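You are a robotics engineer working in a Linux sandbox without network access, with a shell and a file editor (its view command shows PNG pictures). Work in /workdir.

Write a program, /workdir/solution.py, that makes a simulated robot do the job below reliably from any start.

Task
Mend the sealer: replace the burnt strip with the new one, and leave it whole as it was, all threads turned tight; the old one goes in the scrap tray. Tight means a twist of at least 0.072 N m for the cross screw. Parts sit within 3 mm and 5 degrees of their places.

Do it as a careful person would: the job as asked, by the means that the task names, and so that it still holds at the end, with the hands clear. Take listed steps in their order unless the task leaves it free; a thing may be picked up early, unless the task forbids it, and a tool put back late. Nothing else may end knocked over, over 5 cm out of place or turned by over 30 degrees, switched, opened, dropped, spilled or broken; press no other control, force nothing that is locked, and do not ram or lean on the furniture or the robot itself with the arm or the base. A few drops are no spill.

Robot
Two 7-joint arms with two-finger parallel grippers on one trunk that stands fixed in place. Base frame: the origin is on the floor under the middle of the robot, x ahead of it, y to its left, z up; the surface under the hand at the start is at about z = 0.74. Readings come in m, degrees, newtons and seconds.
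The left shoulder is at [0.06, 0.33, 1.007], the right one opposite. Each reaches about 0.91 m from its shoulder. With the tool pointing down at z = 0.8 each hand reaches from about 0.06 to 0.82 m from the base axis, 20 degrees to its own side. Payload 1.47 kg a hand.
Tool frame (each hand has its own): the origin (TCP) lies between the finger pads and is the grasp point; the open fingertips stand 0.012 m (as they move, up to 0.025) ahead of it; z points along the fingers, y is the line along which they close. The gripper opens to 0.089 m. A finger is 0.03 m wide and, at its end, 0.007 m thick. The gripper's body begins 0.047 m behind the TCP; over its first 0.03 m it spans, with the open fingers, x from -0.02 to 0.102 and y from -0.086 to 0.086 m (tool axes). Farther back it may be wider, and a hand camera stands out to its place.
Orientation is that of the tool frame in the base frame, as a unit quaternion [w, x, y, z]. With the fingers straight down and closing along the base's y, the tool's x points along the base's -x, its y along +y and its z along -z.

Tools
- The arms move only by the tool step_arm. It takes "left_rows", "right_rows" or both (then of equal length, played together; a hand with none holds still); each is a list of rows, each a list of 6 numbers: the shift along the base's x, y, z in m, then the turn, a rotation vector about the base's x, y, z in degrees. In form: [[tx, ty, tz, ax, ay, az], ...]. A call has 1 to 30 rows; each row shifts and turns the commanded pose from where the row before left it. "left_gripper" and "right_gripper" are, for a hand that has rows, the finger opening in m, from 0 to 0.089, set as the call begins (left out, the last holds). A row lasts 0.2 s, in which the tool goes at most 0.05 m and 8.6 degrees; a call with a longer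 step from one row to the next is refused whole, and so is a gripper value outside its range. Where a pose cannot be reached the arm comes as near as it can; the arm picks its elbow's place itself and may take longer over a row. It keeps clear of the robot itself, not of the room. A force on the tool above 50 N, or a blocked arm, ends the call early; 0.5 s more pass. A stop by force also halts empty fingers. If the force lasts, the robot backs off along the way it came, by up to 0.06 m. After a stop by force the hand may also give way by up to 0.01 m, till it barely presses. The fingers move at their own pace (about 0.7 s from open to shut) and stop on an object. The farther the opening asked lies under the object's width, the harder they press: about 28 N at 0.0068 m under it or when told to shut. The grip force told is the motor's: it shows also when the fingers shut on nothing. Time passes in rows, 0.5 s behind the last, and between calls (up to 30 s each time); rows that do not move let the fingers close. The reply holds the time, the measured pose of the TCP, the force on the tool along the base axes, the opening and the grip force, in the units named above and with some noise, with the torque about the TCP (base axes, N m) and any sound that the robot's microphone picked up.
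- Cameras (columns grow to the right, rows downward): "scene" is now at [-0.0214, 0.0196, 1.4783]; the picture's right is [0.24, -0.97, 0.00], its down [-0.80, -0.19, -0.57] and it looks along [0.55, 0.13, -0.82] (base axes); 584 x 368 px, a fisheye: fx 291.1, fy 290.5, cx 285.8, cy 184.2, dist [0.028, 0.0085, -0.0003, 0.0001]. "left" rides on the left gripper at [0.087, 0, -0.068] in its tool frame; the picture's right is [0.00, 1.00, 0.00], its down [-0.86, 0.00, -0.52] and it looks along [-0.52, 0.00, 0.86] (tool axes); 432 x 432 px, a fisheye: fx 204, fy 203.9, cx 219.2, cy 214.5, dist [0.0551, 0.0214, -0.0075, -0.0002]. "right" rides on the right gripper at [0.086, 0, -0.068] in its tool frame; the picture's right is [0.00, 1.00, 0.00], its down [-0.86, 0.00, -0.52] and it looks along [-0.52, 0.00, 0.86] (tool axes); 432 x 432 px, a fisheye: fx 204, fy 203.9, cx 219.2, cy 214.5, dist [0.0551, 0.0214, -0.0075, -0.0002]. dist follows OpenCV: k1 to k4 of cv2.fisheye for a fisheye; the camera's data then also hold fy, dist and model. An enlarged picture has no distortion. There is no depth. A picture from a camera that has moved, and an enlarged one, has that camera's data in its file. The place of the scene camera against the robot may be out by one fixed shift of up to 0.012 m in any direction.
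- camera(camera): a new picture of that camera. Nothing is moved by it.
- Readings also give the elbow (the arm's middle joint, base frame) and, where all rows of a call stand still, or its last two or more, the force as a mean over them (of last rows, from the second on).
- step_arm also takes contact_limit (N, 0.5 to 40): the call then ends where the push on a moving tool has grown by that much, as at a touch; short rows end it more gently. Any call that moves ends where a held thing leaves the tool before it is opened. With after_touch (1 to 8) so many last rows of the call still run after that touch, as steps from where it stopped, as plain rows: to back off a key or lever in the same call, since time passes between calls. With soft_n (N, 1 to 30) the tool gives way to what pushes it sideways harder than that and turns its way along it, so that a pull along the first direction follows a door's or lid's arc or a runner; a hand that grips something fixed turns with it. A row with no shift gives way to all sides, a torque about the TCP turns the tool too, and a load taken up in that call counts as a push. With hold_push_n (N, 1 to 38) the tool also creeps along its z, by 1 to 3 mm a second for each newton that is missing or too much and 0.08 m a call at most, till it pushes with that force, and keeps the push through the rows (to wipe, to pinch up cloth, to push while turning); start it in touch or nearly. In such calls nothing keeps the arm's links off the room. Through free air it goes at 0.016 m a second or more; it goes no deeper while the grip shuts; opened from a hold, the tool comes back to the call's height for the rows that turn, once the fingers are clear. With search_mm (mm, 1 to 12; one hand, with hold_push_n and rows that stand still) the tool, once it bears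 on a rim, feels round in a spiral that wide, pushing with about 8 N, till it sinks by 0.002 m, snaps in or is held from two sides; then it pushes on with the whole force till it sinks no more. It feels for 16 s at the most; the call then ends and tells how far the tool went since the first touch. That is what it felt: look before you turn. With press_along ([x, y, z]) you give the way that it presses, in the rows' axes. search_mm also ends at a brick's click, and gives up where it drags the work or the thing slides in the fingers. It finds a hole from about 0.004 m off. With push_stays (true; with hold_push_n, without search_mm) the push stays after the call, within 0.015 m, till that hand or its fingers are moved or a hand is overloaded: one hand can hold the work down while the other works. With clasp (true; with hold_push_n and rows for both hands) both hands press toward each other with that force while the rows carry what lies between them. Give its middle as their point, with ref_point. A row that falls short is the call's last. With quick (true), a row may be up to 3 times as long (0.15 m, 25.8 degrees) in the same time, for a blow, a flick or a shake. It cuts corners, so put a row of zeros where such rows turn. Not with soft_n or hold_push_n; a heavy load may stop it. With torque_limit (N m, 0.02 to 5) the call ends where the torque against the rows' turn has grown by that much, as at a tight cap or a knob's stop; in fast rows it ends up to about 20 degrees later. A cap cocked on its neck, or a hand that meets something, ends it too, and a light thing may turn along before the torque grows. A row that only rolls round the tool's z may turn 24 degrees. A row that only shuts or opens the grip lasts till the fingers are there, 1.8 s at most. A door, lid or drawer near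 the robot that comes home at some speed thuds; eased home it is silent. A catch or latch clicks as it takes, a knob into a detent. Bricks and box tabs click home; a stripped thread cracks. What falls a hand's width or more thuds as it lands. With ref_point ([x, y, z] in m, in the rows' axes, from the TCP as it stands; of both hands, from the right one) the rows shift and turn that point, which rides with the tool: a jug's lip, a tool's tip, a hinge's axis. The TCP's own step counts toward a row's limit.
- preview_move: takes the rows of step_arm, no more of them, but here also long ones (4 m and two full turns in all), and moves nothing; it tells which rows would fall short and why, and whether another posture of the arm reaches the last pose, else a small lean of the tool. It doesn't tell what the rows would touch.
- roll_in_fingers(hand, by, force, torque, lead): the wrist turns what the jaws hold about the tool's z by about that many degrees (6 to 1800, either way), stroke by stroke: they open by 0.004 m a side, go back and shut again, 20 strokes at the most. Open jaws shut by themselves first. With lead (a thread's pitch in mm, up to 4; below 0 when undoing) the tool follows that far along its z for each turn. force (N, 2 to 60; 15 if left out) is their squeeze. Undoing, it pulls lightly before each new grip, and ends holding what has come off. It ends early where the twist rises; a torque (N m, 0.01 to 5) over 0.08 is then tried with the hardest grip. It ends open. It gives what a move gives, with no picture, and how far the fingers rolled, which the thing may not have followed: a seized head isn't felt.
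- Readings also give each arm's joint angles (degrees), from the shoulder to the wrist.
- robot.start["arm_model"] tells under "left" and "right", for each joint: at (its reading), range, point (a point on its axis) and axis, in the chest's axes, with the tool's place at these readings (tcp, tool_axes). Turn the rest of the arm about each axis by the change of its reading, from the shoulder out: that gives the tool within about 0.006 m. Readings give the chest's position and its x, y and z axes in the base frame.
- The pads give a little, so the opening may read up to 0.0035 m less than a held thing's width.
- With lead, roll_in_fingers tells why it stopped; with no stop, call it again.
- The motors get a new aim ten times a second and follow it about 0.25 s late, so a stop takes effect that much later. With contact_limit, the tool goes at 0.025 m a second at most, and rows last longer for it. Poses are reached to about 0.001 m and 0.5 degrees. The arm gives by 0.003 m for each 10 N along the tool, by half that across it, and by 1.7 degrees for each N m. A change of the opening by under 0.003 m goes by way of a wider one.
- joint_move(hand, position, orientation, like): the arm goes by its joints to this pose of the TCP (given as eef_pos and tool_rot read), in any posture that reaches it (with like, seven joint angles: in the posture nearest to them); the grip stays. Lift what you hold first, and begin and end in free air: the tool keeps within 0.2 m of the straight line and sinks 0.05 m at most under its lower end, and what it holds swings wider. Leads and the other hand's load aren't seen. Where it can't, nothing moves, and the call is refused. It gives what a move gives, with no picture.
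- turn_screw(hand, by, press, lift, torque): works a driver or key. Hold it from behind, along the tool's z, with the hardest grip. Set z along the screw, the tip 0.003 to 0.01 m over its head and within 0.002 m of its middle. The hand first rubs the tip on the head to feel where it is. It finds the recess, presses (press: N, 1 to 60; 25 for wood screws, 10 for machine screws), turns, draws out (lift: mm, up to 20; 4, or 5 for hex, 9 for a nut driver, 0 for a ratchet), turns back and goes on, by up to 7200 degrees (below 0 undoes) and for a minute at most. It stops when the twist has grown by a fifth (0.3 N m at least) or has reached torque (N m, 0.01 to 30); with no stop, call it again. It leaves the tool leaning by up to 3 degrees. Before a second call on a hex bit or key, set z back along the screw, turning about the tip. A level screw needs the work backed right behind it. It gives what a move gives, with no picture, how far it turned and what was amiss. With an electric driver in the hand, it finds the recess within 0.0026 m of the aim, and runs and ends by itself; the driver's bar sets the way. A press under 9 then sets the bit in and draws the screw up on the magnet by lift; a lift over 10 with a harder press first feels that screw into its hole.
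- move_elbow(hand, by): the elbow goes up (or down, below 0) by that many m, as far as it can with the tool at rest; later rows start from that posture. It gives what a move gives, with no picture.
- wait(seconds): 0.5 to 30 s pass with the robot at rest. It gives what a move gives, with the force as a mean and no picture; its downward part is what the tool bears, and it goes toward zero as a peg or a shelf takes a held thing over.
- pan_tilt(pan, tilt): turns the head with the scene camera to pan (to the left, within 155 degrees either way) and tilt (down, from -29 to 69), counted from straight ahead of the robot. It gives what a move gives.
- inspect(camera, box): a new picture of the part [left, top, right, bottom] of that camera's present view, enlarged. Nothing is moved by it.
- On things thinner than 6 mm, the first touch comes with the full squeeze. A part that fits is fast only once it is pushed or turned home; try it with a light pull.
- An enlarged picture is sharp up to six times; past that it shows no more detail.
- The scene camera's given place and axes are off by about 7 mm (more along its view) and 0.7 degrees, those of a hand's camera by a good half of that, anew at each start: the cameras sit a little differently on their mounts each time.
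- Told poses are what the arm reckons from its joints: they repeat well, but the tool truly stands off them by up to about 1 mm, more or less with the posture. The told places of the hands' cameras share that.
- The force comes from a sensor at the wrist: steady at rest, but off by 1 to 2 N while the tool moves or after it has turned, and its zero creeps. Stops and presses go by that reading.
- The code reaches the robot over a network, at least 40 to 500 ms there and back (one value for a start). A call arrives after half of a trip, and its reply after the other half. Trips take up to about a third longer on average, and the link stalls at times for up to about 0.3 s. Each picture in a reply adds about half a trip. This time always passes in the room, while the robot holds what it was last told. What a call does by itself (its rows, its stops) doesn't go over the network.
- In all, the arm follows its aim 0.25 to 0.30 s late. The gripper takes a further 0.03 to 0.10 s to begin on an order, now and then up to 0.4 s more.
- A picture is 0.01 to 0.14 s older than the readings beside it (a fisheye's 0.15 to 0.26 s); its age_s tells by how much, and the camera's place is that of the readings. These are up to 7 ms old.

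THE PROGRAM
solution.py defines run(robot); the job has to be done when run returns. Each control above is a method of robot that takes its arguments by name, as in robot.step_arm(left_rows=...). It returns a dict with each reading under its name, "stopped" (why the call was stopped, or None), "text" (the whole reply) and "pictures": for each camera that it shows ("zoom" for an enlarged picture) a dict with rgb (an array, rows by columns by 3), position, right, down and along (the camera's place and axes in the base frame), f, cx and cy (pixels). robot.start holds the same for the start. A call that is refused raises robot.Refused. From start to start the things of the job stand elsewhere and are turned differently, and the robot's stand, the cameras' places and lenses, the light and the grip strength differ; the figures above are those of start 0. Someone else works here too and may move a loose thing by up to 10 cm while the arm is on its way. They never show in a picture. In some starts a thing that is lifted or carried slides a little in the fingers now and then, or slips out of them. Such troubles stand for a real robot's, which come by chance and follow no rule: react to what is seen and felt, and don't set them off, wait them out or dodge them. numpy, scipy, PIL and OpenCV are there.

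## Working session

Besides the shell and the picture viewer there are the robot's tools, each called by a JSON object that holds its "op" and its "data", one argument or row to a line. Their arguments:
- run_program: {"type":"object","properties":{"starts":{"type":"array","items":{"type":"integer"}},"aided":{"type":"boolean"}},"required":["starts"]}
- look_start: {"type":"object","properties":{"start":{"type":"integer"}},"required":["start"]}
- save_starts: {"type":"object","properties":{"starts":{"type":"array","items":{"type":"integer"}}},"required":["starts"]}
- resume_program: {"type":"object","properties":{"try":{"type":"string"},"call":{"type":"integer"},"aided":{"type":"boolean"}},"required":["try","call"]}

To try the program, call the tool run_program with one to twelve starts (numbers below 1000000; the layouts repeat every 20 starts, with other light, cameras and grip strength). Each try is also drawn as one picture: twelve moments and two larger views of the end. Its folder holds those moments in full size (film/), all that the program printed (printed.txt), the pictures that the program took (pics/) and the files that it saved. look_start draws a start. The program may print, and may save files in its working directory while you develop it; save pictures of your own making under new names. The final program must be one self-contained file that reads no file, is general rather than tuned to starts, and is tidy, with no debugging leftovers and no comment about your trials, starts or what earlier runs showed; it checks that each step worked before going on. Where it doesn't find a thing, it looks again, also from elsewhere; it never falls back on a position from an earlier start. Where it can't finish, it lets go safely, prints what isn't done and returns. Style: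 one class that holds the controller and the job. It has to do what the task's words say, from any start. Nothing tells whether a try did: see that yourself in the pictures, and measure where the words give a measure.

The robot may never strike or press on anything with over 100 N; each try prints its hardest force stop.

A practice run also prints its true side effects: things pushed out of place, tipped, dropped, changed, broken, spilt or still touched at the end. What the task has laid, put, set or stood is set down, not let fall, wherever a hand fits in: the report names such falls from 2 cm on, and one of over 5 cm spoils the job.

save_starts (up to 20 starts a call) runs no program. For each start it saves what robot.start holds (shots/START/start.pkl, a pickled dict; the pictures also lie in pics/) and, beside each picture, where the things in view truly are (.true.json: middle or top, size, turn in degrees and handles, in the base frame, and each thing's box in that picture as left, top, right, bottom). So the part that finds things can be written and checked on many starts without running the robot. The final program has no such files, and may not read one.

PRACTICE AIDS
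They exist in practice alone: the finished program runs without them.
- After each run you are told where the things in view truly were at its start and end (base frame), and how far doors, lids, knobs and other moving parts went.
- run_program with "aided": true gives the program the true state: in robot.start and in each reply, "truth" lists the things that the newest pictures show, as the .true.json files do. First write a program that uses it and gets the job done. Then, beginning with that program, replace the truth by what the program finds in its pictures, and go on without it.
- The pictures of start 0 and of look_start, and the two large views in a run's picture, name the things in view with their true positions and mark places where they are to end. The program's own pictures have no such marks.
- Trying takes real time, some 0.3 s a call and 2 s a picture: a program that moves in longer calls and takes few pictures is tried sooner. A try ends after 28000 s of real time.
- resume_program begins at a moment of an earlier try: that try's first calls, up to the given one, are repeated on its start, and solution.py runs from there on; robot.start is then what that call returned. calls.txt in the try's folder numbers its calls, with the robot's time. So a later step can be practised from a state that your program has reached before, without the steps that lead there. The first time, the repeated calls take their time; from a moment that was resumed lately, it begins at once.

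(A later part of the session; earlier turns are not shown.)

```bash
cd /workdir && cat head.py && sed -n 1,420p job.py
```

```text
"""Mends the pouch sealer: swaps the burnt strip for the new one and puts the sealer together again.

Things are found by their colours and outlines, then measured by fitting models of their edges to
enlarged pictures. Each is measured before it is gripped, in the fingers, and after it is let go.
"""
from contextlib import suppress
from functools import partial
from itertools import cycle
from types import SimpleNamespace



# ---------------------------------------------------------------- the job

BOARD_TOP = 0.752
SIDE = {"left": 1, "right": -1}
OTHER = {"left": "right", "right": "left"}
DOWN = turn(y=180)
POSTURE = [20, -30, -20, 120, -10, 80, -70]
TWIST = 0.12
TRIES = 6

# How far a thing may lie from where it is believed to be (mm, degrees): as a rule, and at most.
# The axes are the thing's own with z up, or the tool's if it is held.
AT_REST = (4, 4, 0.7, 0.25, 0, 3), (15, 15, 0, 0, 0, 6)
ASKEW = (4, 4, 4, 2, 4, 3), (14, 14, 16, 12, 0, 6)
STEADY = (1.2, 1.2, 0.5, 0.12, 0, 0.15), (3, 3, 0, 0, 0, 0)
IN_HOLE = (0.4, 0.4, 3, 0, 0, 0), (0, 0, 5, 0, 0, 0)
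FROM_AFAR = (10, 10, 10, 0.7, 0.7, 3), (40, 24, 0, 0, 0, 5)
IN_FINGERS = (3, 0.4, 0.6, 0.7, 2, 0.7), (12, 0, 12, 3, 10, 3)
END_ON = (3, 0.4, 0.3, 1.5, 4, 0), (5, 0, 0, 3, 10, 0)

# Where things are laid down meanwhile: x and y (mm) and the turn, in the sealer's axes.
PARKING = {"pin": (-20, 275, -90), "arm": (-105, 0, 0), "cover": (92, 0, 0), "driver": (-110, -380, 0),
           "new strip": (-155, 0, 0), "burnt strip": (-155, 0, 0), "left screw": (90, 0, 0), "right screw": (90, 0, 0)}

# How the parts go in (mm): the last stretch, how short of its end and how far off they may seem, and the way to a wall.
FITTING = {"strip": ((0, 0, 10), 3.3, 2.5, (0, 0, 0)), "cover": ((0, 0, 13), 3.3, 2.5, (0, 0, 0)),
           "screw": ((0, 0, 10), 2.3, 6.5, (0, 0, 0)), "arm": ((0, 0, 28), 3.3, 5.5, (0, 5, 0)),
           "pin": ((0, -48, 0), 2.0, 2.3, (0, 0, 0))}

# The driver: where the hands meet over the sealer, and the left hand's grip on it from behind.
MEETING = shift(0.085, -0.02, 0.94) @ turn(z=180) @ turn(x=-45)
FROM_BEHIND = shift(y=-24 * MM) @ turn(x=-90) @ turn(z=180)
BIT = shift(y=152.5 * MM)


class Job:
    """Holds the controller and does the job. A step that goes wrong raises RuntimeError and is tried anew."""

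    def __init__(self, robot):
        self.robot = robot
        self.things = {name: SimpleNamespace(name=name, kind=model, pose=None, hand=None, grip=None, last=None,
                                             rested=None, proper=True, doubt=STEADY if name == "body" else AT_REST)
                       for name, model in KINDS.items()}
        self.reading, self.tool, self.settled = {}, {}, True
        self.offset = {hand: np.zeros(3) for hand in SIDE}
        self.note(robot.start)
        self.aim = dict(self.tool)
        self.cameras = {name: make_view(picture) for name, picture in robot.start["pictures"].items()}
        self.mount = {hand: inv(self.tool[hand]) @ self.cameras[hand]["told"] for hand in SIDE}
        self.shoulder = {hand: np.add(robot.start["chest position"], robot.start["arm_model"][hand]["point"][0])
                         for hand in SIDE}
        self.correction = {}
        self.threaded = {"right screw": None, "left screw": None}
        self.blocked = []
        self.pans = cycle((0, 14, -14))
        self.anchor = self.driver_home = None

    def steps(self):
        return [("find the sealer", self.find_sealer),
                ("pull the hinge pin", lambda: self.park("left", "pin", "left")),
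                ("lift off the arm", lambda: self.park("left", "arm", "left")),
                ("find the tools", self.find_tools),
                ("lay the new strip ready", lambda: self.park("left", "new strip", "right")),
                ("undo the right screw", lambda: self.undo("right screw")),
                ("undo the left screw", lambda: self.undo("left screw")),
                ("take out the right screw", lambda: self.take_out("right screw", "right holder")),
                ("take out the left screw", lambda: self.take_out("left screw", "left holder")),
                ("lift off the cover", lambda: self.park("right", "cover", "right")),
                ("lay the burnt strip in the scrap tray", self.scrap),
                ("set the new strip on its pegs", lambda: self.install("right", "new strip")),
                ("set the cover on", lambda: self.install("right", "cover")),
                ("set the left screw in", lambda: self.install("right", "left screw")),
                ("set the right screw in", lambda: self.install("right", "right screw")),
                ("tighten the left screw", lambda: self.tighten("left screw")),
                ("tighten the right screw", lambda: self.tighten("right screw")),
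                ("put the driver back", self.put_driver_back),
                ("set the arm in its fork", lambda: self.install("left", "arm")),
                ("push the hinge pin in", lambda: self.install("left", "pin")),
                ("clear the hands", self.clear_hands)]

    def run(self):
        steps = self.steps()
        for number, (title, step) in enumerate(steps):
            trouble = self.attempt(title, step)
            if trouble:
                self.let_go()
                print(f"Gave up: {trouble}. Not done: {'; '.join(title for title, _ in steps[number:])}.")
                return
        print("The sealer is mended.")

    def attempt(self, title, step):
        """Tries a step a few times; gives the last trouble, or None once it has worked."""
        trouble = None
        for _ in range(TRIES):
            try:
                if trouble:
                    self.recover()
                step()
                return None
            except (RuntimeError, self.robot.Refused) as error:
                trouble = str(error)
                print(f"Trying to {title}: {trouble}.")
        return trouble

    # ------------------------------------------------------------ the controller

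    def call(self, control, **arguments):
        reply = getattr(self.robot, control)(**arguments)
        self.note(reply)
        return reply

    def note(self, reply):
        """Takes in the readings, and notices a thing that has left the fingers."""
        self.reading.update({key: value for key, value in reply.items() if key != "pictures"})
        for hand in SIDE:
            if hand + "_eef_pos" in reply:
                pose = shift(*reply[hand + "_eef_pos"] + self.offset[hand])
                pose[:3, :3] = Rotation.from_quat(np.roll(reply[hand + "_tool_rot"], -1)).as_matrix()
                self.set_tool(hand, pose)
                thing = self.held(hand)
                if thing and self.opening(hand) < 0.45 * thing.kind.grip[0]:
                    self.lose(thing)

    def set_tool(self, hand, pose):
        self.tool[hand] = pose
        thing = self.held(hand)
        if thing:
            thing.pose = pose @ inv(thing.grip)

    def held(self, hand):
        return next((thing for thing in self.things.values() if thing.hand == hand), None)

    def lose(self, thing):
        thing.last, thing.pose, thing.hand, thing.doubt = thing.pose, None, None, AT_REST

    def opening(self, hand):
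        return self.reading[hand + "_opening"] / MM

    def act(self, side, control, **arguments):
        """A call that moves one hand; it must not cost either hand what it holds."""
        held = [thing for thing in self.things.values() if thing.hand]
        reply = self.call(control, **arguments)
        self.settled = control == "wait"
        if reply["stopped"] or control not in ("step_arm", "wait") or "hold_push_n" in arguments:
            self.aim[side] = self.tool[side]
        for thing in held:
            if not thing.hand:
                raise RuntimeError(f"the {thing.name} slipped out of the fingers")
        return reply

    def stay(self, hand, **options):
        self.act(hand, "step_arm", **{hand + "_rows": [[0.0] * 6]}, **options)

    def set_fingers(self, hand, opening):
        self.stay(hand, **{hand + "_gripper": min(opening, 89) * MM})

    def spin(self, hand, goal):
        """The turn to the goal: the long way round where the wrist cannot go the short one."""
        short = rotvec(goal @ inv(self.aim[hand]))
        now = self.swivel(hand, self.aim[hand])
        now += 360 * round((self.reading[hand + "_joint angles"][6] - POSTURE[6] - now) / 360)
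        wound = abs(SIDE[hand] * (self.swivel(hand, goal) - now) - short[2]) > 180
        return short - 360 * unit(short) if wound and abs(short[2]) > 0.8 * np.linalg.norm(short) > 20 else short

    def glide(self, hand, goal, pace=0.03, touch=None, exact=True):
        """A straight move by rows of 'pace' m. With 'touch' (N) it tells whether a touch has ended it.

        Rows count from the commanded pose, which the tool follows in small jumps; so that pose is tracked.
        """
        way, spin = goal[:3, 3] - self.aim[hand][:3, 3], self.spin(hand, goal)
        count = int(max(np.linalg.norm(way) / pace, np.linalg.norm(spin) / min(400 * pace, 7))) + 1
        row = [float(value) for value in np.r_[way, spin] / count]
        options = {"contact_limit": touch} if touch else {}
        for done in range(0, count, 30):
            stop = self.act(hand, "step_arm", **{hand + "_rows": [row] * min(30, count - done)}, **options)["stopped"]
            if stop and "held thing" in stop:
                return self.glide(hand, goal, pace, touch, exact)
            if stop and touch and "force" in stop:
                return True
            if stop:
                raise RuntimeError(f"the {hand} arm stopped ({stop})")
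        miss = apart(goal, self.tool[hand])
        if np.linalg.norm(miss[:3]) > 6 or np.linalg.norm(miss[3:]) > 4:
            self.aim[hand] = self.tool[hand]
            if exact:
                raise RuntimeError(f"the {hand} arm fell short of its aim")
        else:
            self.aim[hand] = nudge(goal, 0.25 * miss)
        return False

    def pull(self, hand, goal):
        """A slow move with a limited force, tried a few times; tells whether it got there."""
        return not all(self.glide(hand, goal, 0.004, touch=13, exact=False) for _ in range(3))

    def back_off(self, hand, by):
        if not self.pull(hand, self.aim[hand] @ shift(z=-by)):
            raise RuntimeError(f"the {hand} hand is held fast")

    def bumps(self, points, margin, but=()):
        return any(touches(apply(inv(thing.pose), points), thing.kind.form, margin) for thing in self.things.values()
                   if thing.pose is not None and thing.name not in but)

    def travel(self, hand, goal):
        """Goes to the goal on a straight line, whose ends are raised no more than it takes to clear everything."""
        start, thing = self.aim[hand], self.held(hand)
        points = filling(gripper(self.opening(hand), camera=True))
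        if thing:
            points = np.vstack([points, apply(inv(thing.grip), filling(thing.kind.form))])
        way, spin = goal[:3, 3] - start[:3, 3], self.spin(hand, goal)

        def clear(heights):
            for share in np.linspace(0, 1, 3 + int(np.linalg.norm(way) / 0.02 + np.linalg.norm(spin) / 8)):
                pose = turn(*spin * share) @ start
                pose[:3, 3] = *(start[:2, 3] + way[:2] * share), np.interp(share, (0, 1), heights)
                placed = apply(pose, points)
                if placed[:, 2].min() < BOARD_TOP + 0.04 or self.bumps(placed, 0.012, [thing.name] if thing else []):
                    return False
            return True

        if np.linalg.norm(way[:2]) > 0.004 or np.linalg.norm(spin) > 3:
            heights = np.array([start[2, 3], goal[2, 3]])
            while heights.min() < 1.15 and not clear(heights):
                heights = np.maximum(heights, heights.min() + 0.01)
            if heights[0] > start[2, 3]:
                self.glide(hand, raised(start, heights[0] - start[2, 3]), 0.015)
            self.glide(hand, raised(goal, heights[1] - goal[2, 3]))
        if np.abs(apart(self.aim[hand], goal)).max() > 0.7 and self.glide(hand, goal, 0.005, touch=8):
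            raise RuntimeError(f"the {hand} hand has met something on its way")

    def relax(self, hand, goal):
        """Travels to a goal in free air, and there brings the elbow back if it has wandered."""
        self.travel(hand, goal)
        if abs(self.reading[hand + "_joint angles"][0] - POSTURE[0]) > 22:
            like = [*POSTURE[:6], float(POSTURE[6] + self.swivel(hand, goal))]
            quaternion = np.roll(Rotation.from_matrix(goal[:3, :3]).as_quat(), 1).tolist()
            with suppress(self.robot.Refused):
                self.act(hand, "joint_move", hand=hand, position=goal[:3, 3].tolist(), orientation=quaternion, like=like)

    def unwind(self, hand):
        """Relaxes an arm high over the board if its shoulder has turned far."""
        if abs(self.reading[hand + "_joint angles"][0] - 30) > 60:
            self.relax(hand, self.on_board(-40, 150 * SIDE[hand], 90 * SIDE[hand], 340) @ DOWN)

    def stand_by(self, hand):
        """Takes a hand out of the way; what it holds stays over the board."""
        if self.held(hand):
            self.travel(hand, self.on_board(-40, 335 * SIDE[hand], 25 * SIDE[hand], 215) @ DOWN)
        else:
            self.relax(hand, shift(0.33, 0.5 * SIDE[hand], 1.05) @ turn(z=90 * SIDE[hand]) @ DOWN)

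    @staticmethod
    def swivel(hand, pose):
        """How far the wrist has to turn from its usual stand, in which the camera is on the inner side."""
        return (SIDE[hand] * heading(pose) + 40) % 360 - 130

    def reaches(self, hand, pose):
        x, y, z = apply(pose, (0, 0, -0.27)) - self.shoulder[hand]
        return (np.hypot(x, y) > 0.195 and np.linalg.norm([x, y, max(z, 0.2)]) < 0.72
                and -SIDE[hand] * y < 2.7 * x and -100 < self.swivel(hand, pose) < 200)

    def on_board(self, x, y, angle=0.0, z=0.0):
        """A pose on the board, from mm and degrees in the sealer's axes."""
        return self.things["body"].pose @ shift(x * MM, y * MM, (z - DECK_HEIGHT) * MM) @ turn(z=angle)

    # ------------------------------------------------------------ seeing

    def camera_pose(self, camera):
        told = self.tool[camera] @ self.mount[camera] if camera in SIDE else self.cameras[camera]["told"]
        return nudge(told, self.correction.get(camera, np.zeros(6)))

    def snap(self, camera, point=None, size=None):
        """A picture: the whole view, or an enlarged one of 'size' m round a point (None if out of view)."""
        if not self.settled:
            self.act(camera, "wait", seconds=0.5)
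        if point is None:
            view = self.cameras[camera] = make_view(self.call("camera", camera=camera)["pictures"][camera])
        else:
            whole, near = self.cameras[camera], apply(inv(self.camera_pose(camera)), point)
            middle, (rows, columns) = project(whole, near), whole["image"].shape[:2]
            if near[2] < 0.02 or not inside(whole, middle, 8):
                return None
            half = np.clip(whole["lens"]["f"] * size / 2 / np.linalg.norm(near), 30, 0.33 * rows)
            middle = np.clip(middle, half, (columns - half, rows - half))
            box = [int(value) for value in np.r_[middle - half, middle + half]]
            view = make_view(self.call("inspect", camera=camera, box=box)["pictures"]["zoom"])
        if camera in SIDE:
            view["told"] = shift(*self.offset[camera]) @ view["told"]
            self.set_tool(camera, view["told"] @ inv(self.mount[camera]))
        view["pose"] = self.camera_pose(camera)
        view["hands"] = [(gripper(self.opening(hand), hand != camera), self.tool[hand]) for hand in SIDE]
        return view

    def covers(self, view, but, margin=0.0):
        """What may hide a thing in a view: the hands and the other things."""
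        others = [(thing.kind.form, thing.pose, margin - 0.3 * MM) for thing in self.things.values()
                  if thing.pose is not None and thing is not but]
        hands = [(form, pose, margin + 0.3 * MM) for form, pose in view["hands"]]
        return [(form, inv(view["pose"]) @ pose, grown) for form, pose, grown in hands + others]

    def look(self, hand, *things):
        """Enlarged pictures of the things' telling spots, and the whole view if a thing is long."""
        views = [self.snap(hand)] if any(len(thing.kind.spots) > 1 for thing in things) else []
        palm = gripper(89)["solids"][:1]
        for thing in things:
            for *spot, size in thing.kind.spots:
                point = apply(thing.pose, np.multiply(spot, MM))
                if not hidden(apply(inv(self.tool[hand]), [point]), self.mount[hand][:3, 3], palm, 0)[0]:
                    views.append(self.snap(hand, point, size * MM))
        return [view for view in views if view]

    def match(self, thing, views, doubt, span):
        """The pose near the believed one in which a thing best matches the views, and its mark.

        A picture tells depth poorly, so a thing whose height is well known keeps it, and its tilt.
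        """
        terms = [(view, thing.kind.form, inv(view["pose"]) @ thing.pose, self.covers(view, thing)) for view in views]
        axes = ((2, 1, 0), (0, 2, 1), (0, 1, 2))[np.abs(thing.pose[2, :3]).argmax()]
        if thing.hand:
            axes = np.abs(thing.grip[:3, :3]).argmax(1)
        order = np.r_[axes, np.add(axes, 3)]
        by, mark = best_nudge(terms, np.take(doubt, order), np.take(span, order), 0.15 if thing.hand else 0.05)
        pose = thing.pose @ by
        if doubt[2] < 1 and not thing.hand:
            pose[:3, :3] = (turn(z=rotvec(pose @ inv(thing.pose))[2]) @ thing.pose)[:3, :3]
            pose[2, 3] = thing.pose[2, 3]
        return pose, mark

    def measure(self, thing, views, doubt=None):
        """Brings a thing's pose up to date; tells whether it was seen."""
        pose, mark = self.match(thing, views, *doubt or thing.doubt)
        if mark < PASSABLE:
            return False
        if thing.hand:
            thing.grip = inv(pose) @ self.tool[thing.hand]
        self.move(thing, pose)
        return True

    def insist(self, thing, views, doubt=None):
        if not self.measure(thing, views, doubt):
            raise RuntimeError(f"the {thing.name} cannot be made out")

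    def move(self, thing, pose):
        """Corrects a thing's pose; what is on the sealer or fixed beside it follows the sealer's."""
        if thing.name == "body":
            for name in PLACES:
                part = self.things[name]
                if not part.hand and self.in_place(part, 7):
                    part.pose = pose @ inv(thing.pose) @ part.pose
            self.things["fixtures"].pose = pose
        thing.pose = pose

    def in_place(self, thing, within):
        if thing.pose is None:
            return False
        place = self.things["body"].pose @ PLACES[thing.name]
        ways = either_way(place) if thing.kind.grip[3] == 0 else [place]
        offs = [np.linalg.norm(np.reshape(apart(way, thing.pose), (2, 3)), axis=1) for way in ways]
        return any(off[0] < within and off[1] < 2 + within for off in offs)

    def guesses(self, thing, views, supports):
        """Where the views suggest that a thing lies on one of the supports: its footing there, likeliest first."""
        model, found = thing.kind, []
        cell = np.clip(min(half for _, half, _, _ in model.paint) / 6, 1.5, 4)
        for support, area in supports:
            for view in filter(None, views):
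                level, covers = raised(support, model.top * MM), self.covers(view, thing, 0.005)
                found += [(score, support @ shift(x, y) @ turn(z=angle))
                          for score, x, y, angle in sightings(view, model.paint, level, area, cell, covers)]
        found.sort(key=lambda one: -one[0])
        return [footing for score, footing in found[:5] if score > max(0.45, 0.6 * found[0][0])]

    def spot(self, thing, hand, point):
        """Looks for a thing under a hand: where it last lay, then wherever something looks like it."""
        def poses():
            if thing.rested is not None and np.linalg.norm((thing.rested[:3, 3] - point)[:2]) < 0.15:
                yield thing.rested
            views = [self.snap(hand, point + (x, y, 0), 0.2) for x in (-0.07, 0.07) for y in (-0.07, 0.07)
                     ] if thing.kind.length < 30 else [self.snap(hand)]
            supports = [(self.on_board(0, 0), BOARD), (self.things["body"].pose, DECK)]
            for footing in self.guesses(thing, views, supports[:1 + (thing.rested is not None)]):
                yield from (footing @ lie for lie in thing.kind.lies)

        best, tried = (None, FOUND, AT_REST), []
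        for doubt, starts in ((AT_REST, poses()), (ASKEW, tried)):
            for start in starts if best[1] < SURE else ():
                thing.pose = start
                if doubt is AT_REST and thing.rested is not None and len(tried) < 4:
                    tried.append(start)
                view = self.snap(hand, start[:3, 3], (1.3 * thing.kind.length + 50) * MM)
                thing.pose, mark = self.match(thing, [view] if view else [], *doubt)
                if mark > 0.4:
                    pose, mark = self.match(thing, self.look(hand, thing), *doubt)
                    if mark > best[1] and self.plausible(thing, pose):
                        best = pose, mark, doubt
                if best[1] >= SURE:
                    break
        thing.pose, _, thing.doubt = best
        return thing.pose is not None

    def plausible(self, thing, pose):
        """A thing can lie where it lay before, but not in the board or in another thing."""
        if thing.rested is not None and np.linalg.norm(apart(thing.rested, pose)[:3]) < 12:
            return True
        points = apply(pose, filling(thing.kind.form, 0.6))
        return points[:, 2].min() > BOARD_TOP - 0.003 and not self.bumps(points, -0.001, [thing.name])

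    def places_to_look(self, thing):
        """Where a thing was last, where the head's camera suspects it, and then the whole board."""
        if thing.last is not None:
            yield thing.last
        if any(colour in COLOURS for colour, *_ in thing.kind.paint):
            self.clear_hands()
            yield from self.guesses(thing, self.overview(), [(self.on_board(0, 0), BOARD)])[:3]
        yield from (self.on_board(x, y) for x in (-100, 110) for y in (300, 100, -100, -300))

    def overview(self):
        return [self.snap("scene", (0.45, y, BOARD_TOP), 0.62) for y in (0.02, -0.23, 0.27)]
```

```bash
cd /workdir && sed -n 421,906p job.py
```

```text
    def search(self, thing):
        """Finds a thing whose place is not known, with a hand's camera from above."""
        try:
            for place in self.places_to_look(thing) if thing.pose is None else ():
                spot = np.clip(apart(self.things["body"].pose, place)[:2], (-120, -380), (110, 330))
                point = self.on_board(*spot)[:3, 3]
                goals = {hand: shift(*point + (0, 0, 0.33 if self.held(hand) else 0.24)) @ turn(z=90 * side) @ DOWN
                         for hand, side in SIDE.items()}
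                hand = min(SIDE, key=lambda one: (not self.reaches(one, goals[one]), bool(self.held(one)),
                                                  one not in self.correction, -SIDE[one] * point[1]))
                self.prepare(hand)
                self.travel(hand, goals[hand])
                if self.spot(thing, hand, point):
                    return
        except RuntimeError:
            thing.pose = None
            raise
        if thing.pose is None:
            raise RuntimeError(f"the {thing.name} is nowhere to be seen")

    def find_sealer(self):
        sealer, body = self.things["sealer"], self.things["body"]
        for thing in self.things.values():
            thing.pose = None
        self.clear_hands()
        self.call("pan_tilt", pan=next(self.pans), tilt=56)
        self.snap("scene")
        found = []
        for footing in self.guesses(sealer, self.overview(), [(shift(z=BOARD_TOP), ((200, 850), (-500, 500)))])[:2]:
            view = self.snap("scene", footing[:3, 3], 0.48)
            for lie in sealer.kind.lies if view else ():
                sealer.pose = footing @ lie
                found.append(self.match(sealer, [view], *FROM_AFAR))
        sealer.pose = None
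        pose, mark = max(found, key=lambda one: one[1], default=(None, 0))
        if mark < 0.35:
            raise RuntimeError("the sealer is nowhere to be seen")
        body.pose = shift(*pose[:2, 3], BOARD_TOP) @ turn(z=heading(pose)) @ body.kind.lies[0]
        for name in set(PLACES) - {"new strip"}:
            self.things[name].pose = body.pose @ PLACES[name]
        self.move(body, body.pose)
        self.prepare("left")
        for name in PLACES:
            self.things[name].rested = self.things[name].pose
        self.search(self.things["new strip"])

    def find_tools(self):
        self.prepare("right")
        for name in ("tray", "driver", "left holder", "right holder"):
            self.search(self.things[name])
        self.driver_home = self.things["driver"].pose

    def calibrate(self, hand):
        """Finds how a hand's camera truly sits, from its fingers and from the sealer seen from three sides.

        The arm's readings get an offset, so that both hands agree on where the sealer is.
        """
        body, side, mount = self.things["body"], SIDE[hand], self.mount[hand]
        rough, fingers, terms, offsets = body.pose, [], [], []

        def seen(numbers, view, station):
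            """The numbers: the camera's error, the sealer's, and the arm's at each station."""
            sealer = nudge(rough, numbers[6:12] + numbers[12 + 6 * station:18 + 6 * station])
            return inv(nudge(view["told"], numbers[:6])) @ sealer

        self.travel(hand, self.on_board(-90, 200 * side, 90 * side, 190) @ DOWN)
        for opening in (89, 50):
            self.set_fingers(hand, opening)
            view = self.snap(hand, apply(self.tool[hand], (0, 0, 0.01)), (opening + 50) * MM)
            fingers += 2 * [(view, finger_edges(self.opening(hand)))]
        by, _ = best_nudge([(view, form, inv(mount), []) for view, form in fingers],
                           (4, 4, 6, 0, 0, 0), (10, 10, 16, 0, 0, 0))
        self.correction[hand] = apart(mount, inv(by) @ mount)
        for station, (x, y, angle) in enumerate(((0, -60, 90), (0, 200, 90), (0, 140, 0), (-20, 140, 180))):
            self.travel(hand, self.on_board(x, y * side, angle * side, 190) @ DOWN)
            views = self.look(hand, body)
            for span in ((25, 25, 0, 0, 0, 0), (6, 6, 4, 0, 0, 0)):
                self.move(body, self.match(body, views, (8, 8, 3, 0.5, 0.5, 1), span)[0])
            offsets += list(apart(rough, body.pose))
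            terms += [(view, body.kind.form, partial(seen, view=view, station=station), self.covers(view, body))
                      for view in views]
            self.move(body, rough)
        terms += [(view, form, lambda numbers: inv(nudge(mount, numbers[:6])), []) for view, form in fingers]
        doubt = [4, 4, 7, 0.5, 0.5, 0.5, 15, 15, 1, 0, 0, 1.5] + [0.6, 0.6, 0.6, 0.1, 0.1, 0.1] * 4
        numbers, mark = adjust(terms, doubt, (2, 2, 1.5, 1, 0.6, 0.4), np.r_[self.correction[hand], [0] * 6, offsets])
        if mark < PASSABLE:
            raise RuntimeError(f"the {hand} camera's views of the sealer disagree")
        self.correction[hand], measured = numbers[:6], nudge(rough, numbers[6:12])
        if OTHER[hand] not in self.correction:
            self.anchor = raised(measured, (rough - measured)[2, 3])
        self.offset[hand] = (self.anchor - measured)[:3, 3]
        self.aim[hand], self.tool[hand] = (shift(*self.offset[hand]) @ poses[hand] for poses in (self.aim, self.tool))

    def prepare(self, hand):
        """Makes a hand ready to work: the other one out of its way, its camera calibrated."""
        self.stand_by(OTHER[hand])
        if hand not in self.correction:
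            try:
                self.calibrate(hand)
            except RuntimeError:
                self.correction.pop(hand, None)
                raise
        self.move(self.things["body"], self.anchor)

    # ------------------------------------------------------------ picking and placing

    def choose_grip(self, hand, thing, proper):
        """The tool's pose in the thing's axes for a grip from above, or None if the hand cannot get there.

        A proper grip is the one to fit the thing with; any other serves to lay it elsewhere.
        """
        width, along, tips, side = thing.kind.grip
        if side == 0:
            side = -SIDE[hand]
            if abs(heading(thing.pose)) > 90:
                thing.pose = thing.pose @ turn(z=180)
        slides = (0, 15, -15, 30, -30, 50, -50) if thing.kind.length > 150 and thing.name != "driver" else (0,)
        stands = [(0, 0)] if proper else [(lean, flip) for lean in (0, 25, -25) for flip in (0, 180)]
        grips = [shift(0, (along * side + slide) * MM, (tips + 0.2 * abs(lean)) * MM) @ turn(z=flip - 90 * side)
                 @ DOWN @ turn(y=lean) @ shift(z=-fingertips(width) * MM) for lean, flip in stands for slide in slides]
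        grips = [grip for grip in grips if (thing.pose @ grip)[2, 2] < -0.75 and self.reaches(hand, thing.pose @ grip)]
        points = filling(gripper(width + 0.7 * thing.kind.play, camera=True))
        roomy = (grip for grip in grips if not self.bumps(apply(thing.pose @ grip, points), 0, [thing.name]))
        return next(roomy, grips[0] if grips else None)

    def pick(self, hand, thing, proper=True):
        """Ends with the thing in the hand's fingers, not yet lifted."""
        for go in range(6):
            if thing.hand == hand and (thing.proper or not proper):
                return
            self.search(thing)
            if thing.hand:
                self.park(thing.hand, thing.name, hand)
                continue
            if self.held(hand):
                self.put_driver_back()
            grip = self.choose_grip(hand, thing, proper)
            helpers = [one for one in (hand, OTHER[hand]) if self.choose_grip(one, thing, False) is not None]
            if grip is not None:
                self.prepare(hand)
                self.reach_for(hand, thing, grip, by_feel=go > 1)
                thing.proper = proper
            elif helpers:
                self.park(helpers[0], thing.name, hand)
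            else:
                raise RuntimeError(f"the {thing.name} lies out of reach")
        if thing.hand != hand:
            raise RuntimeError(f"the {thing.name} could not be gripped")

    def reach_for(self, hand, thing, grip, by_feel):
        """One go at gripping a thing. It is looked at on the way down, since it may have been moved.

        By feel, the hand goes on even if the close views show too little.
        """
        width, tips = thing.kind.grip[0], thing.kind.grip[2]
        top = max(span[2, 1] for span, _ in thing.kind.form["solids"]) - tips * MM + 0.004

        def aim(height):
            return thing.pose @ shift(z=height) @ grip

        self.travel(hand, aim(top + 0.046))
        self.set_fingers(hand, width + thing.kind.play)
        for height, play in ((top + 0.046, 15), (top, 5), (0, 4)):
            if height == 0:
                self.glide(hand, aim(top), 0.004)
            goal = aim(height)
            touched = height <= top and self.glide(hand, goal, 0.004 if height else 0.0015, touch=3.5)
            blocked = touched and apart(goal, self.tool[hand])[2] < -2.5
            if touched and not blocked and width > 10:
                self.back_off(hand, 0.001)
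            seen = self.measure(thing, self.look(hand, thing)) or height == 0 or (by_feel and height == top)
            if blocked or not seen or np.abs(apart(goal, aim(height))).max() > play:
                if height <= top:
                    self.back_off(hand, top + 0.02 - height)
                if not seen:
                    self.lose(thing)
                return
        self.glide(hand, aim(0) @ shift(z=apart(aim(0), self.aim[hand])[2] * MM), 0.004)
        self.set_fingers(hand, 0)
        if abs(self.opening(hand) - width) > (1.5 if width < 10 else 4.5):
            self.set_fingers(hand, width + thing.kind.play)
            self.back_off(hand, top + 0.02)
            self.lose(thing)
            return
        thing.rested = thing.pose
        self.take_hold(hand, thing)

    def take_hold(self, hand, thing):
        """The shut fingers have drawn the thing to their middle and square to them."""
        held = inv(self.tool[hand]) @ thing.pose
        across = held[:3, 0] * np.sign(held[1, 0])
        tilt = np.degrees(np.cross(across, (0, 1, 0)))
        held = turn(*tilt) @ held
        held[1, 3] = 0
        end_on = "screw" in thing.name or (thing.name, hand) == ("driver", "left") and held[2, 1] > 0.7
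        thing.hand, thing.grip, thing.doubt = hand, inv(held), END_ON if end_on else IN_FINGERS
        self.set_tool(hand, self.tool[hand])

    def lift(self, hand, thing, proper=True):
        """Picks a thing up and draws it clear of where it was."""
        self.pick(hand, thing, proper)
        way = np.array([0, 0, 0.03 if thing.name == "arm" else 0.018])
        if thing.name == "pin":
            across, along, up = apart(self.things["body"].pose @ PLACES["pin"], thing.pose)[:3]
            if np.hypot(across, up) < 6 and along > -49:
                way = (self.things["body"].pose @ PLACES["pin"])[:3, 1] * (-50 - along) * MM
        goal, screwed = shift(*way) @ self.aim[hand], "screw" in thing.name and self.in_place(thing, 8)
        if self.glide(hand, goal, 0.003, touch=5) if screwed else not self.pull(hand, goal):
            if screwed:
                self.threaded[thing.name] = None
            self.release(hand, thing, thing.rested)
            raise RuntimeError(f"the {thing.name} does not come free")

    def place(self, hand, thing, base, offset, way, within=None, wall=(0, 0, 0)):
        """Brings the held thing to base.pose @ offset, the last stretch from 'way' (mm, in its axes), and lets go.

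        With 'within' (mm) it is a close fit: the base is measured too, and the way in is felt for if need be.
        With 'wall' (mm) it is set down that far from a wall and then pushed against it.
        """
        length = np.linalg.norm(way)

        def aim(share):
            return base.pose @ offset @ shift(*(np.multiply(way, share) - wall) * MM) @ thing.grip

        def sight():
            views = self.look(hand, thing, *([base] if within else []))
            self.insist(thing, views)
            return not within or self.measure(base, views)

        def short():
            return apart(base.pose @ offset, thing.pose)[:3] @ way / length

        self.travel(hand, raised(aim(1), 0.035))
        seen = sight()
        self.glide(hand, raised(aim(1), 0.035), 0.01)
        if self.glide(hand, aim(1), 0.004, touch=4):
            self.back_off(hand, 0.02)
            raise RuntimeError(f"something is in the way of the {thing.name}")
        for _ in range(3 if within else 1):
            seen = sight() or seen
            step = apart(self.aim[hand], aim(1))
            self.glide(hand, aim(1), 0.004)
            if np.abs(step).max() < 1:
                break
        if not seen:
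            if base.name != "body":
                self.lose(base)
            raise RuntimeError(f"the {base.name} cannot be made out")
        self.glide(hand, aim(-(3 if within else 5) / length), 0.0012, touch=10 if thing.name == "pin" else 4)
        if within:
            if short() > within:
                inward = (base.pose @ offset)[:3, :3] @ way / -length
                self.stay(hand, hold_push_n=8, search_mm=3, press_along=inward.tolist())
            self.measure(thing, self.look(hand, thing))
        if short() > (within or 7):
            gap = short()
            self.aim[hand] = self.tool[hand]
            self.pull(hand, shift(*(aim(1) - aim(gap / length))[:3, 3]) @ self.aim[hand])
            raise RuntimeError(f"the {thing.name} stopped {gap:.1f} mm short of its place")
        if any(wall) and not self.glide(hand, shift(*base.pose[:3, :3] @ wall * 2.2 * MM) @ self.aim[hand], 0.001, touch=5):
            raise RuntimeError(f"the {thing.name} has not met its stop")
        self.release(hand, thing, base.pose @ offset)

    def release(self, hand, thing, pose):
        """Opens the fingers, backs away and sees that the thing lies near that pose."""
        thing.hand, thing.pose, thing.rested, thing.doubt = None, pose, pose, AT_REST
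        self.set_fingers(hand, thing.kind.grip[0] + min(thing.kind.play, 10))
        self.back_off(hand, 0.03)
        self.glide(hand, self.aim[hand] @ shift(z=-0.025))
        if not self.measure(thing, self.look(hand, thing)):
            self.lose(thing)
            self.search(thing)
        if np.linalg.norm((thing.pose - pose)[:3, 3]) > 0.02:
            raise RuntimeError(f"the {thing.name} is not where it was let go")

    def set_down(self, hand, thing, wish, taker=None):
        """Lays the held thing on the free spot of the board nearest to the wish; a taker must reach it there."""
        model, body = thing.kind, self.things["body"]
        outline_points = filling(model.form)
        points = np.vstack([outline_points, apply(thing.grip, filling(gripper(model.grip[0] + 16, True)))])
        ticks, (low, high) = np.arange(-0.2, 0.21, 0.01), np.transpose(BOARD)
        for x, y in sorted(((x, y) for x in ticks for y in ticks), key=lambda step: np.hypot(*step)):
            goal = shift(x, y) @ wish
            corners = apply(inv(body.pose) @ goal, outline_points)[:, :2] / MM
            if ((corners > low + 12) & (corners < high - 12)).all() and self.reaches(hand, goal @ thing.grip) \
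                    and all(np.linalg.norm(goal[:2, 3] - spot) > 0.035 for spot in self.blocked) \
                    and not self.bumps(apply(goal, points), 0.006, [thing.name]) \
                    and (not taker or self.choose_grip(taker, SimpleNamespace(name=thing.name, kind=model, pose=goal),
                                                       True) is not None):
                try:
                    return self.place(hand, thing, body, inv(body.pose) @ goal, (0, 0, 10))
                except RuntimeError as error:
                    if "in the way" in str(error) or "short of its place" in str(error):
                        self.blocked.append(goal[:2, 3])
                    raise
        raise RuntimeError(f"there is no room for the {thing.name}")

    def park(self, hand, name, taker):
        """One hand lays a thing aside, where the taker can get a proper grip on it."""
        thing = self.things[name]
        self.lift(hand, thing, proper=False)
        self.set_down(hand, thing, self.on_board(*PARKING[name]) @ thing.kind.lies[0], taker)

    # ------------------------------------------------------------ the steps

    def take_out(self, name, holder):
        screw, holder, body = self.things[name], self.things[holder], self.things["body"]
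        self.search(holder)
        self.undo(name)
        self.lift("right", screw)
        holder.pose = shift(*(holder.pose - body.pose)[:3, 3]) @ body.pose
        self.place("right", screw, holder, np.eye(4), (0, 0, 16), 7)

    def scrap(self):
        thing, tray = self.things["burnt strip"], self.things["tray"]
        self.lift("right", thing)
        self.travel("right", raised(tray.pose, 0.05) @ thing.grip)
        if not self.measure(tray, [self.snap("right")]):
            self.lose(tray)
            self.search(tray)
        if abs(heading(tray.pose)) > 90:
            tray.pose = tray.pose @ turn(z=180)
        self.place("right", thing, tray, shift(z=-16 * MM), (0, 0, 10))

    def install(self, hand, name):
        thing, body = self.things[name], self.things["body"]
        way, short, off, wall = FITTING[name.split()[-1]]
        offset = PLACES[name] @ shift(z=THREAD * ("screw" in name))
        self.lift(hand, thing)
        self.place(hand, thing, body, offset, way, short, wall)
        if not self.in_place(thing, off):
            raise RuntimeError(f"the {name} does not sit right")
        thing.pose = body.pose @ offset

    def hand_over(self, giver):
        """Passes the driver to the other hand: the left one holds it from behind, the right one by its neck."""
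        driver, taker = self.things["driver"], OTHER[giver]
        meeting = shift(self.things["body"].pose[0, 3]) @ MEETING
        aside = shift(meeting[0, 3] - 0.07, -0.25, 0.95) @ turn(z=90) @ DOWN
        self.travel("right", aside)
        if giver == "left":
            self.sight_driver()
            grip = shift(0, 0.038, 0.016) @ turn(z=-90) @ DOWN
        else:
            self.measure(driver, self.look("right", driver))
            grip = FROM_BEHIND
        self.travel(giver, meeting @ driver.grip)
        self.set_fingers(taker, 66)
        self.travel(taker, driver.pose @ grip @ shift(z=-0.1))
        if self.glide(taker, driver.pose @ grip, 0.004, touch=5):
            raise RuntimeError("the hands met wrongly")
        if taker == "left" and self.glide(taker, self.aim[taker] @ shift(z=0.0205), 0.002, touch=3.5):
            self.back_off(taker, 0.001)
        self.set_fingers(taker, 0)
        if not 22 < self.opening(taker) < 36:
            raise RuntimeError(f"the {taker} hand missed the driver")
        self.take_hold(taker, driver)
        self.set_fingers(giver, 58)
        self.glide(giver, self.aim[giver] @ shift(z=-0.1), 0.015)
        self.travel("right", aside)

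    def fetch_driver(self):
        driver = self.things["driver"]
        if driver.hand != "left" or not driver.proper:
            self.lift("right", driver)
            self.hand_over("right")
        self.prepare("left")

    def put_driver_back(self):
        driver = self.things["driver"]
        if driver.hand == "left" and driver.proper:
            self.hand_over("left")
        self.lift("right", driver)
        self.stand_by("left")
        self.set_down("right", driver, self.driver_home)

    def tip_over(self, pose, height):
        """The left tool's pose, upright, that has the driver's tip that far over a pose."""
        upright = turn(z=heading(self.things["body"].pose) + 90) @ DOWN
        tip = (upright @ inv(self.things["driver"].grip) @ BIT)[:3, 3]
        return shift(*pose[:3, 3] + (0, 0, height) - tip) @ upright

    def sight_driver(self):
        """Feels on the bare board how far the driver stands out of the left hand, then sees how it leans.

        Tells whether it is still held well.
        """
        driver, spot = self.things["driver"], self.on_board(80, 10)
        self.unwind("left")
        self.travel("left", self.tip_over(spot, 0.045))
        if not self.glide("left", self.tip_over(spot, -0.035), 0.004, touch=4):
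            raise RuntimeError("the driver's tip does not reach the board")
        driver.grip = shift(y=(spot - driver.pose @ BIT)[2, 3]) @ driver.grip
        self.glide("left", raised(self.aim["left"], 0.05), 0.015)
        self.insist(driver, self.look("left", driver))
        return driver.grip[1, 2] > np.cos(np.radians(4.5)) and driver.grip[1, 3] > -0.038

    def sight_screw(self, screw):
        """Holds the driver, well gripped, over a screw and measures that; gives how high it stands (m)."""
        body, seat = self.things["body"], PLACES[screw.name]
        self.fetch_driver()
        if not self.sight_driver():
            self.hand_over("left")
            self.fetch_driver()
            self.sight_driver()
        self.travel("left", self.tip_over(screw.pose, 0.034))
        views = self.look("left", screw, body)
        self.measure(body, views)
        screw.pose = body.pose @ seat @ shift(z=np.clip(apart(body.pose @ seat, screw.pose)[2] * MM, 0, THREAD))
        if not self.measure(screw, views, IN_HOLE):
            self.lose(screw)
            raise RuntimeError(f"the {screw.name} is not to be seen in its hole")
        screw.rested = screw.pose
        return apart(body.pose @ seat, screw.pose)[2] * MM

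    def drive(self, screw, by, torque):
        """One spell of turning a screw; gives why it ended and how far it turned."""
        goal = self.tip_over(screw.pose, 0.0095)
        self.glide("left", raised(goal, 0.0145), 0.004)
        if self.glide("left", goal, 0.002, touch=4):
            self.back_off("left", 0.005)
        reply = self.act("left", "turn_screw", hand="left", by=by, press=10, lift=4, torque=torque)
        self.back_off("left", 0.03)
        return reply["stopped"] or "time", abs(reply.get("turned") or 0)

    def undo(self, name):
        """Turns a screw out to its thread's end. A spell that began past that could cock it and wrench the driver.

        For a screw that is still in its thread, self.threaded tells why the last spell ended.
        """
        screw = self.things[name]
        for _ in range(15):
            self.search(screw)
            if name not in self.threaded or not self.in_place(screw, 8):
                return
            height, why = self.sight_screw(screw), self.threaded[name]
            if why and height > THREAD * (0.7 if "no further" in why else 0.87):
                del self.threaded[name]
                screw.pose = self.things["body"].pose @ PLACES[name] @ shift(z=THREAD)
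            else:
                self.threaded[name], _ = self.drive(screw, -7200, 0.4 if height < 0.25 * THREAD else 0.16)
        raise RuntimeError(f"the {name} does not come loose")

    def tighten(self, name):
        """Turns a screw in until it stands low and has twice stopped the driver, the second time at once."""
        screw, stops, turned = self.things[name], 0, None
        self.search(screw)
        if screw.hand or not self.in_place(screw, 8):
            self.install("right", name)
        for _ in range(20):
            if self.sight_screw(screw) > 0.35 * THREAD:
                stops = 0
            elif stops > 1 and turned < 100:
                return
            why, turned = self.drive(screw, 7200, TWIST)
            stops, turned = (stops + 1, turned) if "twist has grown" in why else (stops, np.inf)
        raise RuntimeError(f"the {name} does not get tight")

    def clear_hands(self):
        for hand in SIDE:
            self.stand_by(hand)

    def recover(self):
        """After a trouble, an empty hand that is close to something opens and backs away."""
        self.aim = dict(self.tool)
        for hand in SIDE:
            if not self.held(hand) and (self.tool[hand][2, 3] < BOARD_TOP + 0.13 or self.tool[hand][2, 2] > -0.9):
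                self.set_fingers(hand, self.opening(hand) + 12)
                self.back_off(hand, 0.05)
        for hand in self.correction:
            if abs(self.reading[hand + "_joint angles"][0]) > 150:
                self.unwind(hand)

    def let_go(self):
        """Sets down whatever is still held, and takes the hands away."""
        for hand in SIDE:
            thing = self.held(hand)
            if thing and thing.name == "driver":
                self.attempt("put the driver back", self.put_driver_back)
            elif thing:
                self.attempt(f"set down the {thing.name}", partial(self.park, hand, thing.name, None))
        self.attempt("clear the hands", self.clear_hands)


def run(robot):
    Job(robot).run()
```

```bash
cd /workdir && cat parts.py && cat lg.py
```

```text
# ---------------------------------------------------------------- the things (sizes in mm)
# A thing's y axis runs along it and its z axis points up. The sealer's own axes lie in the middle of
# its deck, y toward the hinge; the arm, the cover and the strips share them when they are in place.

COLOURS = {"blue": (-0.33, -0.27, -0.15), "black": (0.0, 0.0, -0.3), "red": (0.58, 0.0, -0.2),
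           "orange": (0.19, 0.22, -0.09), "brown": (0.08, 0.05, -0.19), "wood": (0.12, 0.2, -0.13)}
BOTH = (-1, 1)
SCREW_HOLES = (-118, 118)
BOARD, DECK, DECK_HEIGHT = ((-200, 330), (-470, 410)), ((-60, 60), (-190, 190)), 62


def kind(pieces, lies=(), spots=(), paint=(), top=0, grip=None, play=16):
    """One kind of thing.

    lies: its poses on a level surface, the usual one first; spots: (x, y, z, size) of what is worth a close
    look; paint: (colour, half width, from y, to y) as it looks from above, at the height 'top';
    grip: (width, how far the fingers stand toward the camera, z of their tips, the camera's side
    along y, or 0 where both ends are alike); play: how much wider the fingers open for it.
    """
    length = np.ptp([patch[2:] for patch in paint] or [0])
    return SimpleNamespace(form=shape(*pieces), lies=lies, spots=spots, paint=paint, top=top, grip=grip, play=play,
                           length=length)


def either_way(pose):
    return [pose, turn(z=180) @ pose]


def strip(colour):
    return kind([block((-8, 8), (-100, 100), (0, 8), 0.3), *(hole((0, 92 * s, 8), 2, 2.7, 1) for s in BOTH),
                 block((-1.5, 1.5), (-86.3, 86.3), (7, 8), 0, "z- x+y+ x+y- x-y+ x-y-")],
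                [np.eye(4), shift(z=8 * MM)], [(0, 88 * s, 8, 60) for s in BOTH],
                [(colour, 8, -100, 100), ("line", 1.5, -86, 86)], 8, (16, 0, 1.5, 0))


def screw(outward):
    """The fingers grip a screw off their middle, to keep clear of the cover's shoulder."""
    profile = [(-12, 2), (-11.5, 2.5), (0, 2.5), (0, 4.5), (2.9, 4.5), (4, 3.6)]
    return kind([lathe(2, (0, 0, 0), profile, [1, 3, 4, 5], [1, 3])], [shift(z=4.5 * MM) @ turn(x=-80)],
                [(0, 0, -2, 38)], [("line", 4.5, 0, 4), ("line", 2.5, -12, 0)], 4, (9, outward, -1, 1), 5.5)


HOLDER = kind([lathe(2, (0, 0, 0), [(-16, 10), (0, 10)], [0, 1]), hole((0, 0, 0), 2, 4, 1)],
              [shift(z=16 * MM)], [(0, 0, 0, 45)], [("wood", 9.5, -9.5, 9.5)], 11)
BODY = [roughly(0.4, block((-42, 42), (-170, 170), (-59, -14), 5)),
        roughly(0.2, block((-34, 34), (-166, 166), (-14, 0), 0, "z-")),
        *(roughly(0.18, block((14 * s, 19 * s)[::s], (139, 165), (0, 44), 0.5, "z- x+y+ x-y+")) for s in BOTH),
        roughly(0.18, block((-19, 19), (163.4, 168.8), (0, 36.4), 0.5, "z- x+y- x-y-")),
        block((-14, 14), (141.2, 163.4), (0, 20.1), 0.5, "x- x+ y+"),
        *(hole((19 * s, 152, 32), 0, 3.6, s) for s in BOTH), *(hole((0, y, 0), 2, 2.6, 1) for y in SCREW_HOLES),
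        *(lathe(2, (0, 92 * s, 0), [(0, 1.9), (5, 1.9), (7.1, 1)], [2], [0]) for s in BOTH),
        roughly(0.18, lathe(2, (0, -150, 0), [(0, 7), (20, 7)], [1]))]
ARM = [roughly(0.18, block((-13, 13), (141, 164.5), (20.5, 43), 0.4, "y-")),
       roughly(0.2, block((-12.9, 12.9), (-169.4, 141), (19.5, 44), 2.6, "y+")),
       roughly(0.35, block((-17, 17), (-166.5, -77.7), (44, 58.5), 5.5)),
       *(hole((13 * s, 152, 32), 0, 3.3, s) for s in BOTH)]
KINDS = {
    "sealer": kind([*BODY, *ARM, bulk((-14, 14), (-129, 129), (0, 12)), bulk((-38, -20), (143, 161), (23, 41))],
                   either_way(shift(z=DECK_HEIGHT * MM)), [(0, 135, 20, 130), (0, -120, 20, 150)], [("blue", 50, -170, 170)], 50),
    "body": kind(BODY, [shift(z=DECK_HEIGHT * MM)], [(0, 140, 20, 100), (0, -135, 0, 110)]),
    "arm": kind(ARM, [shift(z=-15 * MM)], [(0, 145, 43, 70), (0, -90, 52, 70), (0, -160, 52, 70)],
                [("blue", 15, -78, 163), ("black", 17, -168, -78)], 28, (25.8, 20, 24, -1)),
    "pin": kind(
        [lathe(1, (0, 0, 0), [(-17.3, 6.9), (-15.3, 9), (0, 9), (0, 3), (42.5, 3), (45, 1.2)], [0, 2], [1, 3, 4])],
        [shift(z=9 * MM)], [(0, 12, 0, 75)], [("red", 9, -17, 0), ("line", 3, 0, 44)], 11, (18, 17.5, -6.5, -1)),
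    "cover": kind(
        [block((-14, 14), (-104, 104), (0, 11.8), 0, "z- y+ y-"),
         *(block((-14, 14), (104 * s, 107.2 * s)[::s], (0, 12), 0, "z-") for s in BOTH),
         *(block((-14, 14), (107.2 * s, 128.8 * s)[::s], (0, 3), 0, "z-") for s in BOTH),
         *(hole((0, y, 3), 2, 3.3, 1) for y in SCREW_HOLES)],
        [np.eye(4)], [(0, 112 * s, 5, 65) for s in BOTH], [("orange", 14, -104, 104)], 12, (28, 12, 2.5, 0)),
    "burnt strip": strip("brown"),
    "new strip": strip("white"),
    "right screw": screw(-5.5),
    "left screw": screw(5.5),
    "driver": kind(
        [roughly(0.6, lathe(1, (0, 0, 0), [(-53, 8), (-46, 15), (-36.4, 16.1), (-5, 16.1), (10, 15.3), (24.9, 12.3),
                                           (31, 12.3), (42, 12.9), (47, 12), (50.5, 7)], [2, 5], [2, 3, 4, 6, 7])),
         roughly(0.22, lathe(1, (0, 0, 0), [(50.5, 3), (136.7, 3), (149.4, 2.9), (153, 0.4)], [1]))],
        [shift(z=15.2 * MM) @ turn(x=-3.8)], [(0, 15, 0, 110), (0, 135, 0, 55)],
        [("black", 16, -36, 25), ("orange", 12, 25, 50), ("orange", 15, -52, -36), ("line", 3, 50, 150)], 17,
        (27, 38, -10, 1)),
    "right holder": HOLDER,
    "left holder": HOLDER,
    "tray": kind(
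        [*(roughly(0.6, line((42.5 * s, -112, 0), (42.5 * s, 112, 0))) for s in BOTH),
         *(roughly(0.6, line((-30, 125 * s, 0), (30, 125 * s, 0))) for s in BOTH), bulk((-42, 42), (-124, 124), (-20, -16)),
         *(bulk((39 * s, 42 * s)[::s], (-124, 124), (-20, 0)) for s in BOTH),
         *(bulk((-42, 42), (121 * s, 124 * s)[::s], (-20, 0)) for s in BOTH)],
        [shift(z=20 * MM)], [(0, 0, 0, 290)], [("red", 42, -125, 125)], 15),
    "fixtures": kind([*(bulk((-150, -110), (y - 5, y + 5), (-62, -54)) for y in (210, 330)),
                      *(bulk((165 + 0.466 * z, 330), (-40, 380), (z, z + 30)) for z in range(-62, 200, 30))]),
}

# Where the parts belong, in the sealer's axes.
PLACES = {"arm": np.eye(4), "cover": np.eye(4), "burnt strip": np.eye(4), "new strip": np.eye(4),
          "pin": shift(-20.5 * MM, 152 * MM, 32 * MM) @ turn(z=-90),
          "right screw": shift(0, SCREW_HOLES[0] * MM, 3 * MM), "left screw": shift(0, SCREW_HOLES[1] * MM, 3 * MM)}
THREAD = 5 * MM


def fingertips(opening):
    """How far (mm) the fingertips stand ahead of the TCP; the fingers swing on links."""
    return np.sqrt(55 ** 2 - (opening / 2 - 9) ** 2) - 29.9


def gripper(opening, camera=False):
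    half, tip = opening / 2, fingertips(opening)
    pieces = [bulk((-27, 27), (-50, 50), (-170, -47))]
    for s in BOTH:
        for x, inner, outer, z in ((14.6, 0, 7, (-45, 0)), (12, 3, 12, (-45, -14)), (16, 3, 25, (-70, -42))):
            pieces.append(bulk((-x, x), ((half + inner) * s, (half + outer) * s)[::s], np.add(z, tip)))
        pieces.append(bulk((-16, 16), ((half / 2 + 8) * s, (half + 42) * s)[::s], (-75, tip - 58)))
    if camera:
        pieces += [bulk((27, 104), (-25, 25), (-110, -50)), bulk((-45, 45), (-45, 45), (-260, -100))]
    return shape(*pieces)


def finger_edges(opening):
    """The outline of the fingers' ends, as their own camera sees it."""
    half, tip = opening / 2, fingertips(opening)
    return shape(*(piece for s in BOTH for piece in (
        line((-9, (half - 0.1) * s, tip - 2.8), (9, (half - 0.1) * s, tip - 2.8), (0, -s, 0)),
        line((-13.4, (half - 0.1) * s, tip - 30), (-13.4, (half - 0.1) * s, tip - 8), (0, -s, 0)),
        line((15, (half + 6.85) * s, tip - 13), (15, (half + 6.85) * s, tip - 5), (1, 0, 0)),
        line((13.9, (half + 2.8) * s, tip - 1), (13.9, (half + 6.6) * s, tip - 1), (1, 0, 0)))))
#!/usr/bin/env python3
# lg.py RUN START [pattern] [from] [to] : view log
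import sys,glob,re
f=glob.glob(f'/workdir/runs/{int(sys.argv[1]):03d}_start{sys.argv[2]}*/log.txt')[0]
pat=sys.argv[3] if len(sys.argv)>3 else ''
a=int(sys.argv[4]) if len(sys.argv)>4 else 0; b=int(sys.argv[5]) if len(sys.argv)>5 else 10**9
for l in open(f):
    m=re.match(r'\s*(\d+) ',l); n=int(m.group(1)) if m else a
    if a<=n<=b and re.search(pat,l): print(re.sub(r'(?<=\d)\.(?=[ \]])','',re.sub(r'\[ ','[',re.sub(r' +',' ',l.strip()))).replace('-0 ','0 ').replace(' ]',']')[:260])
```

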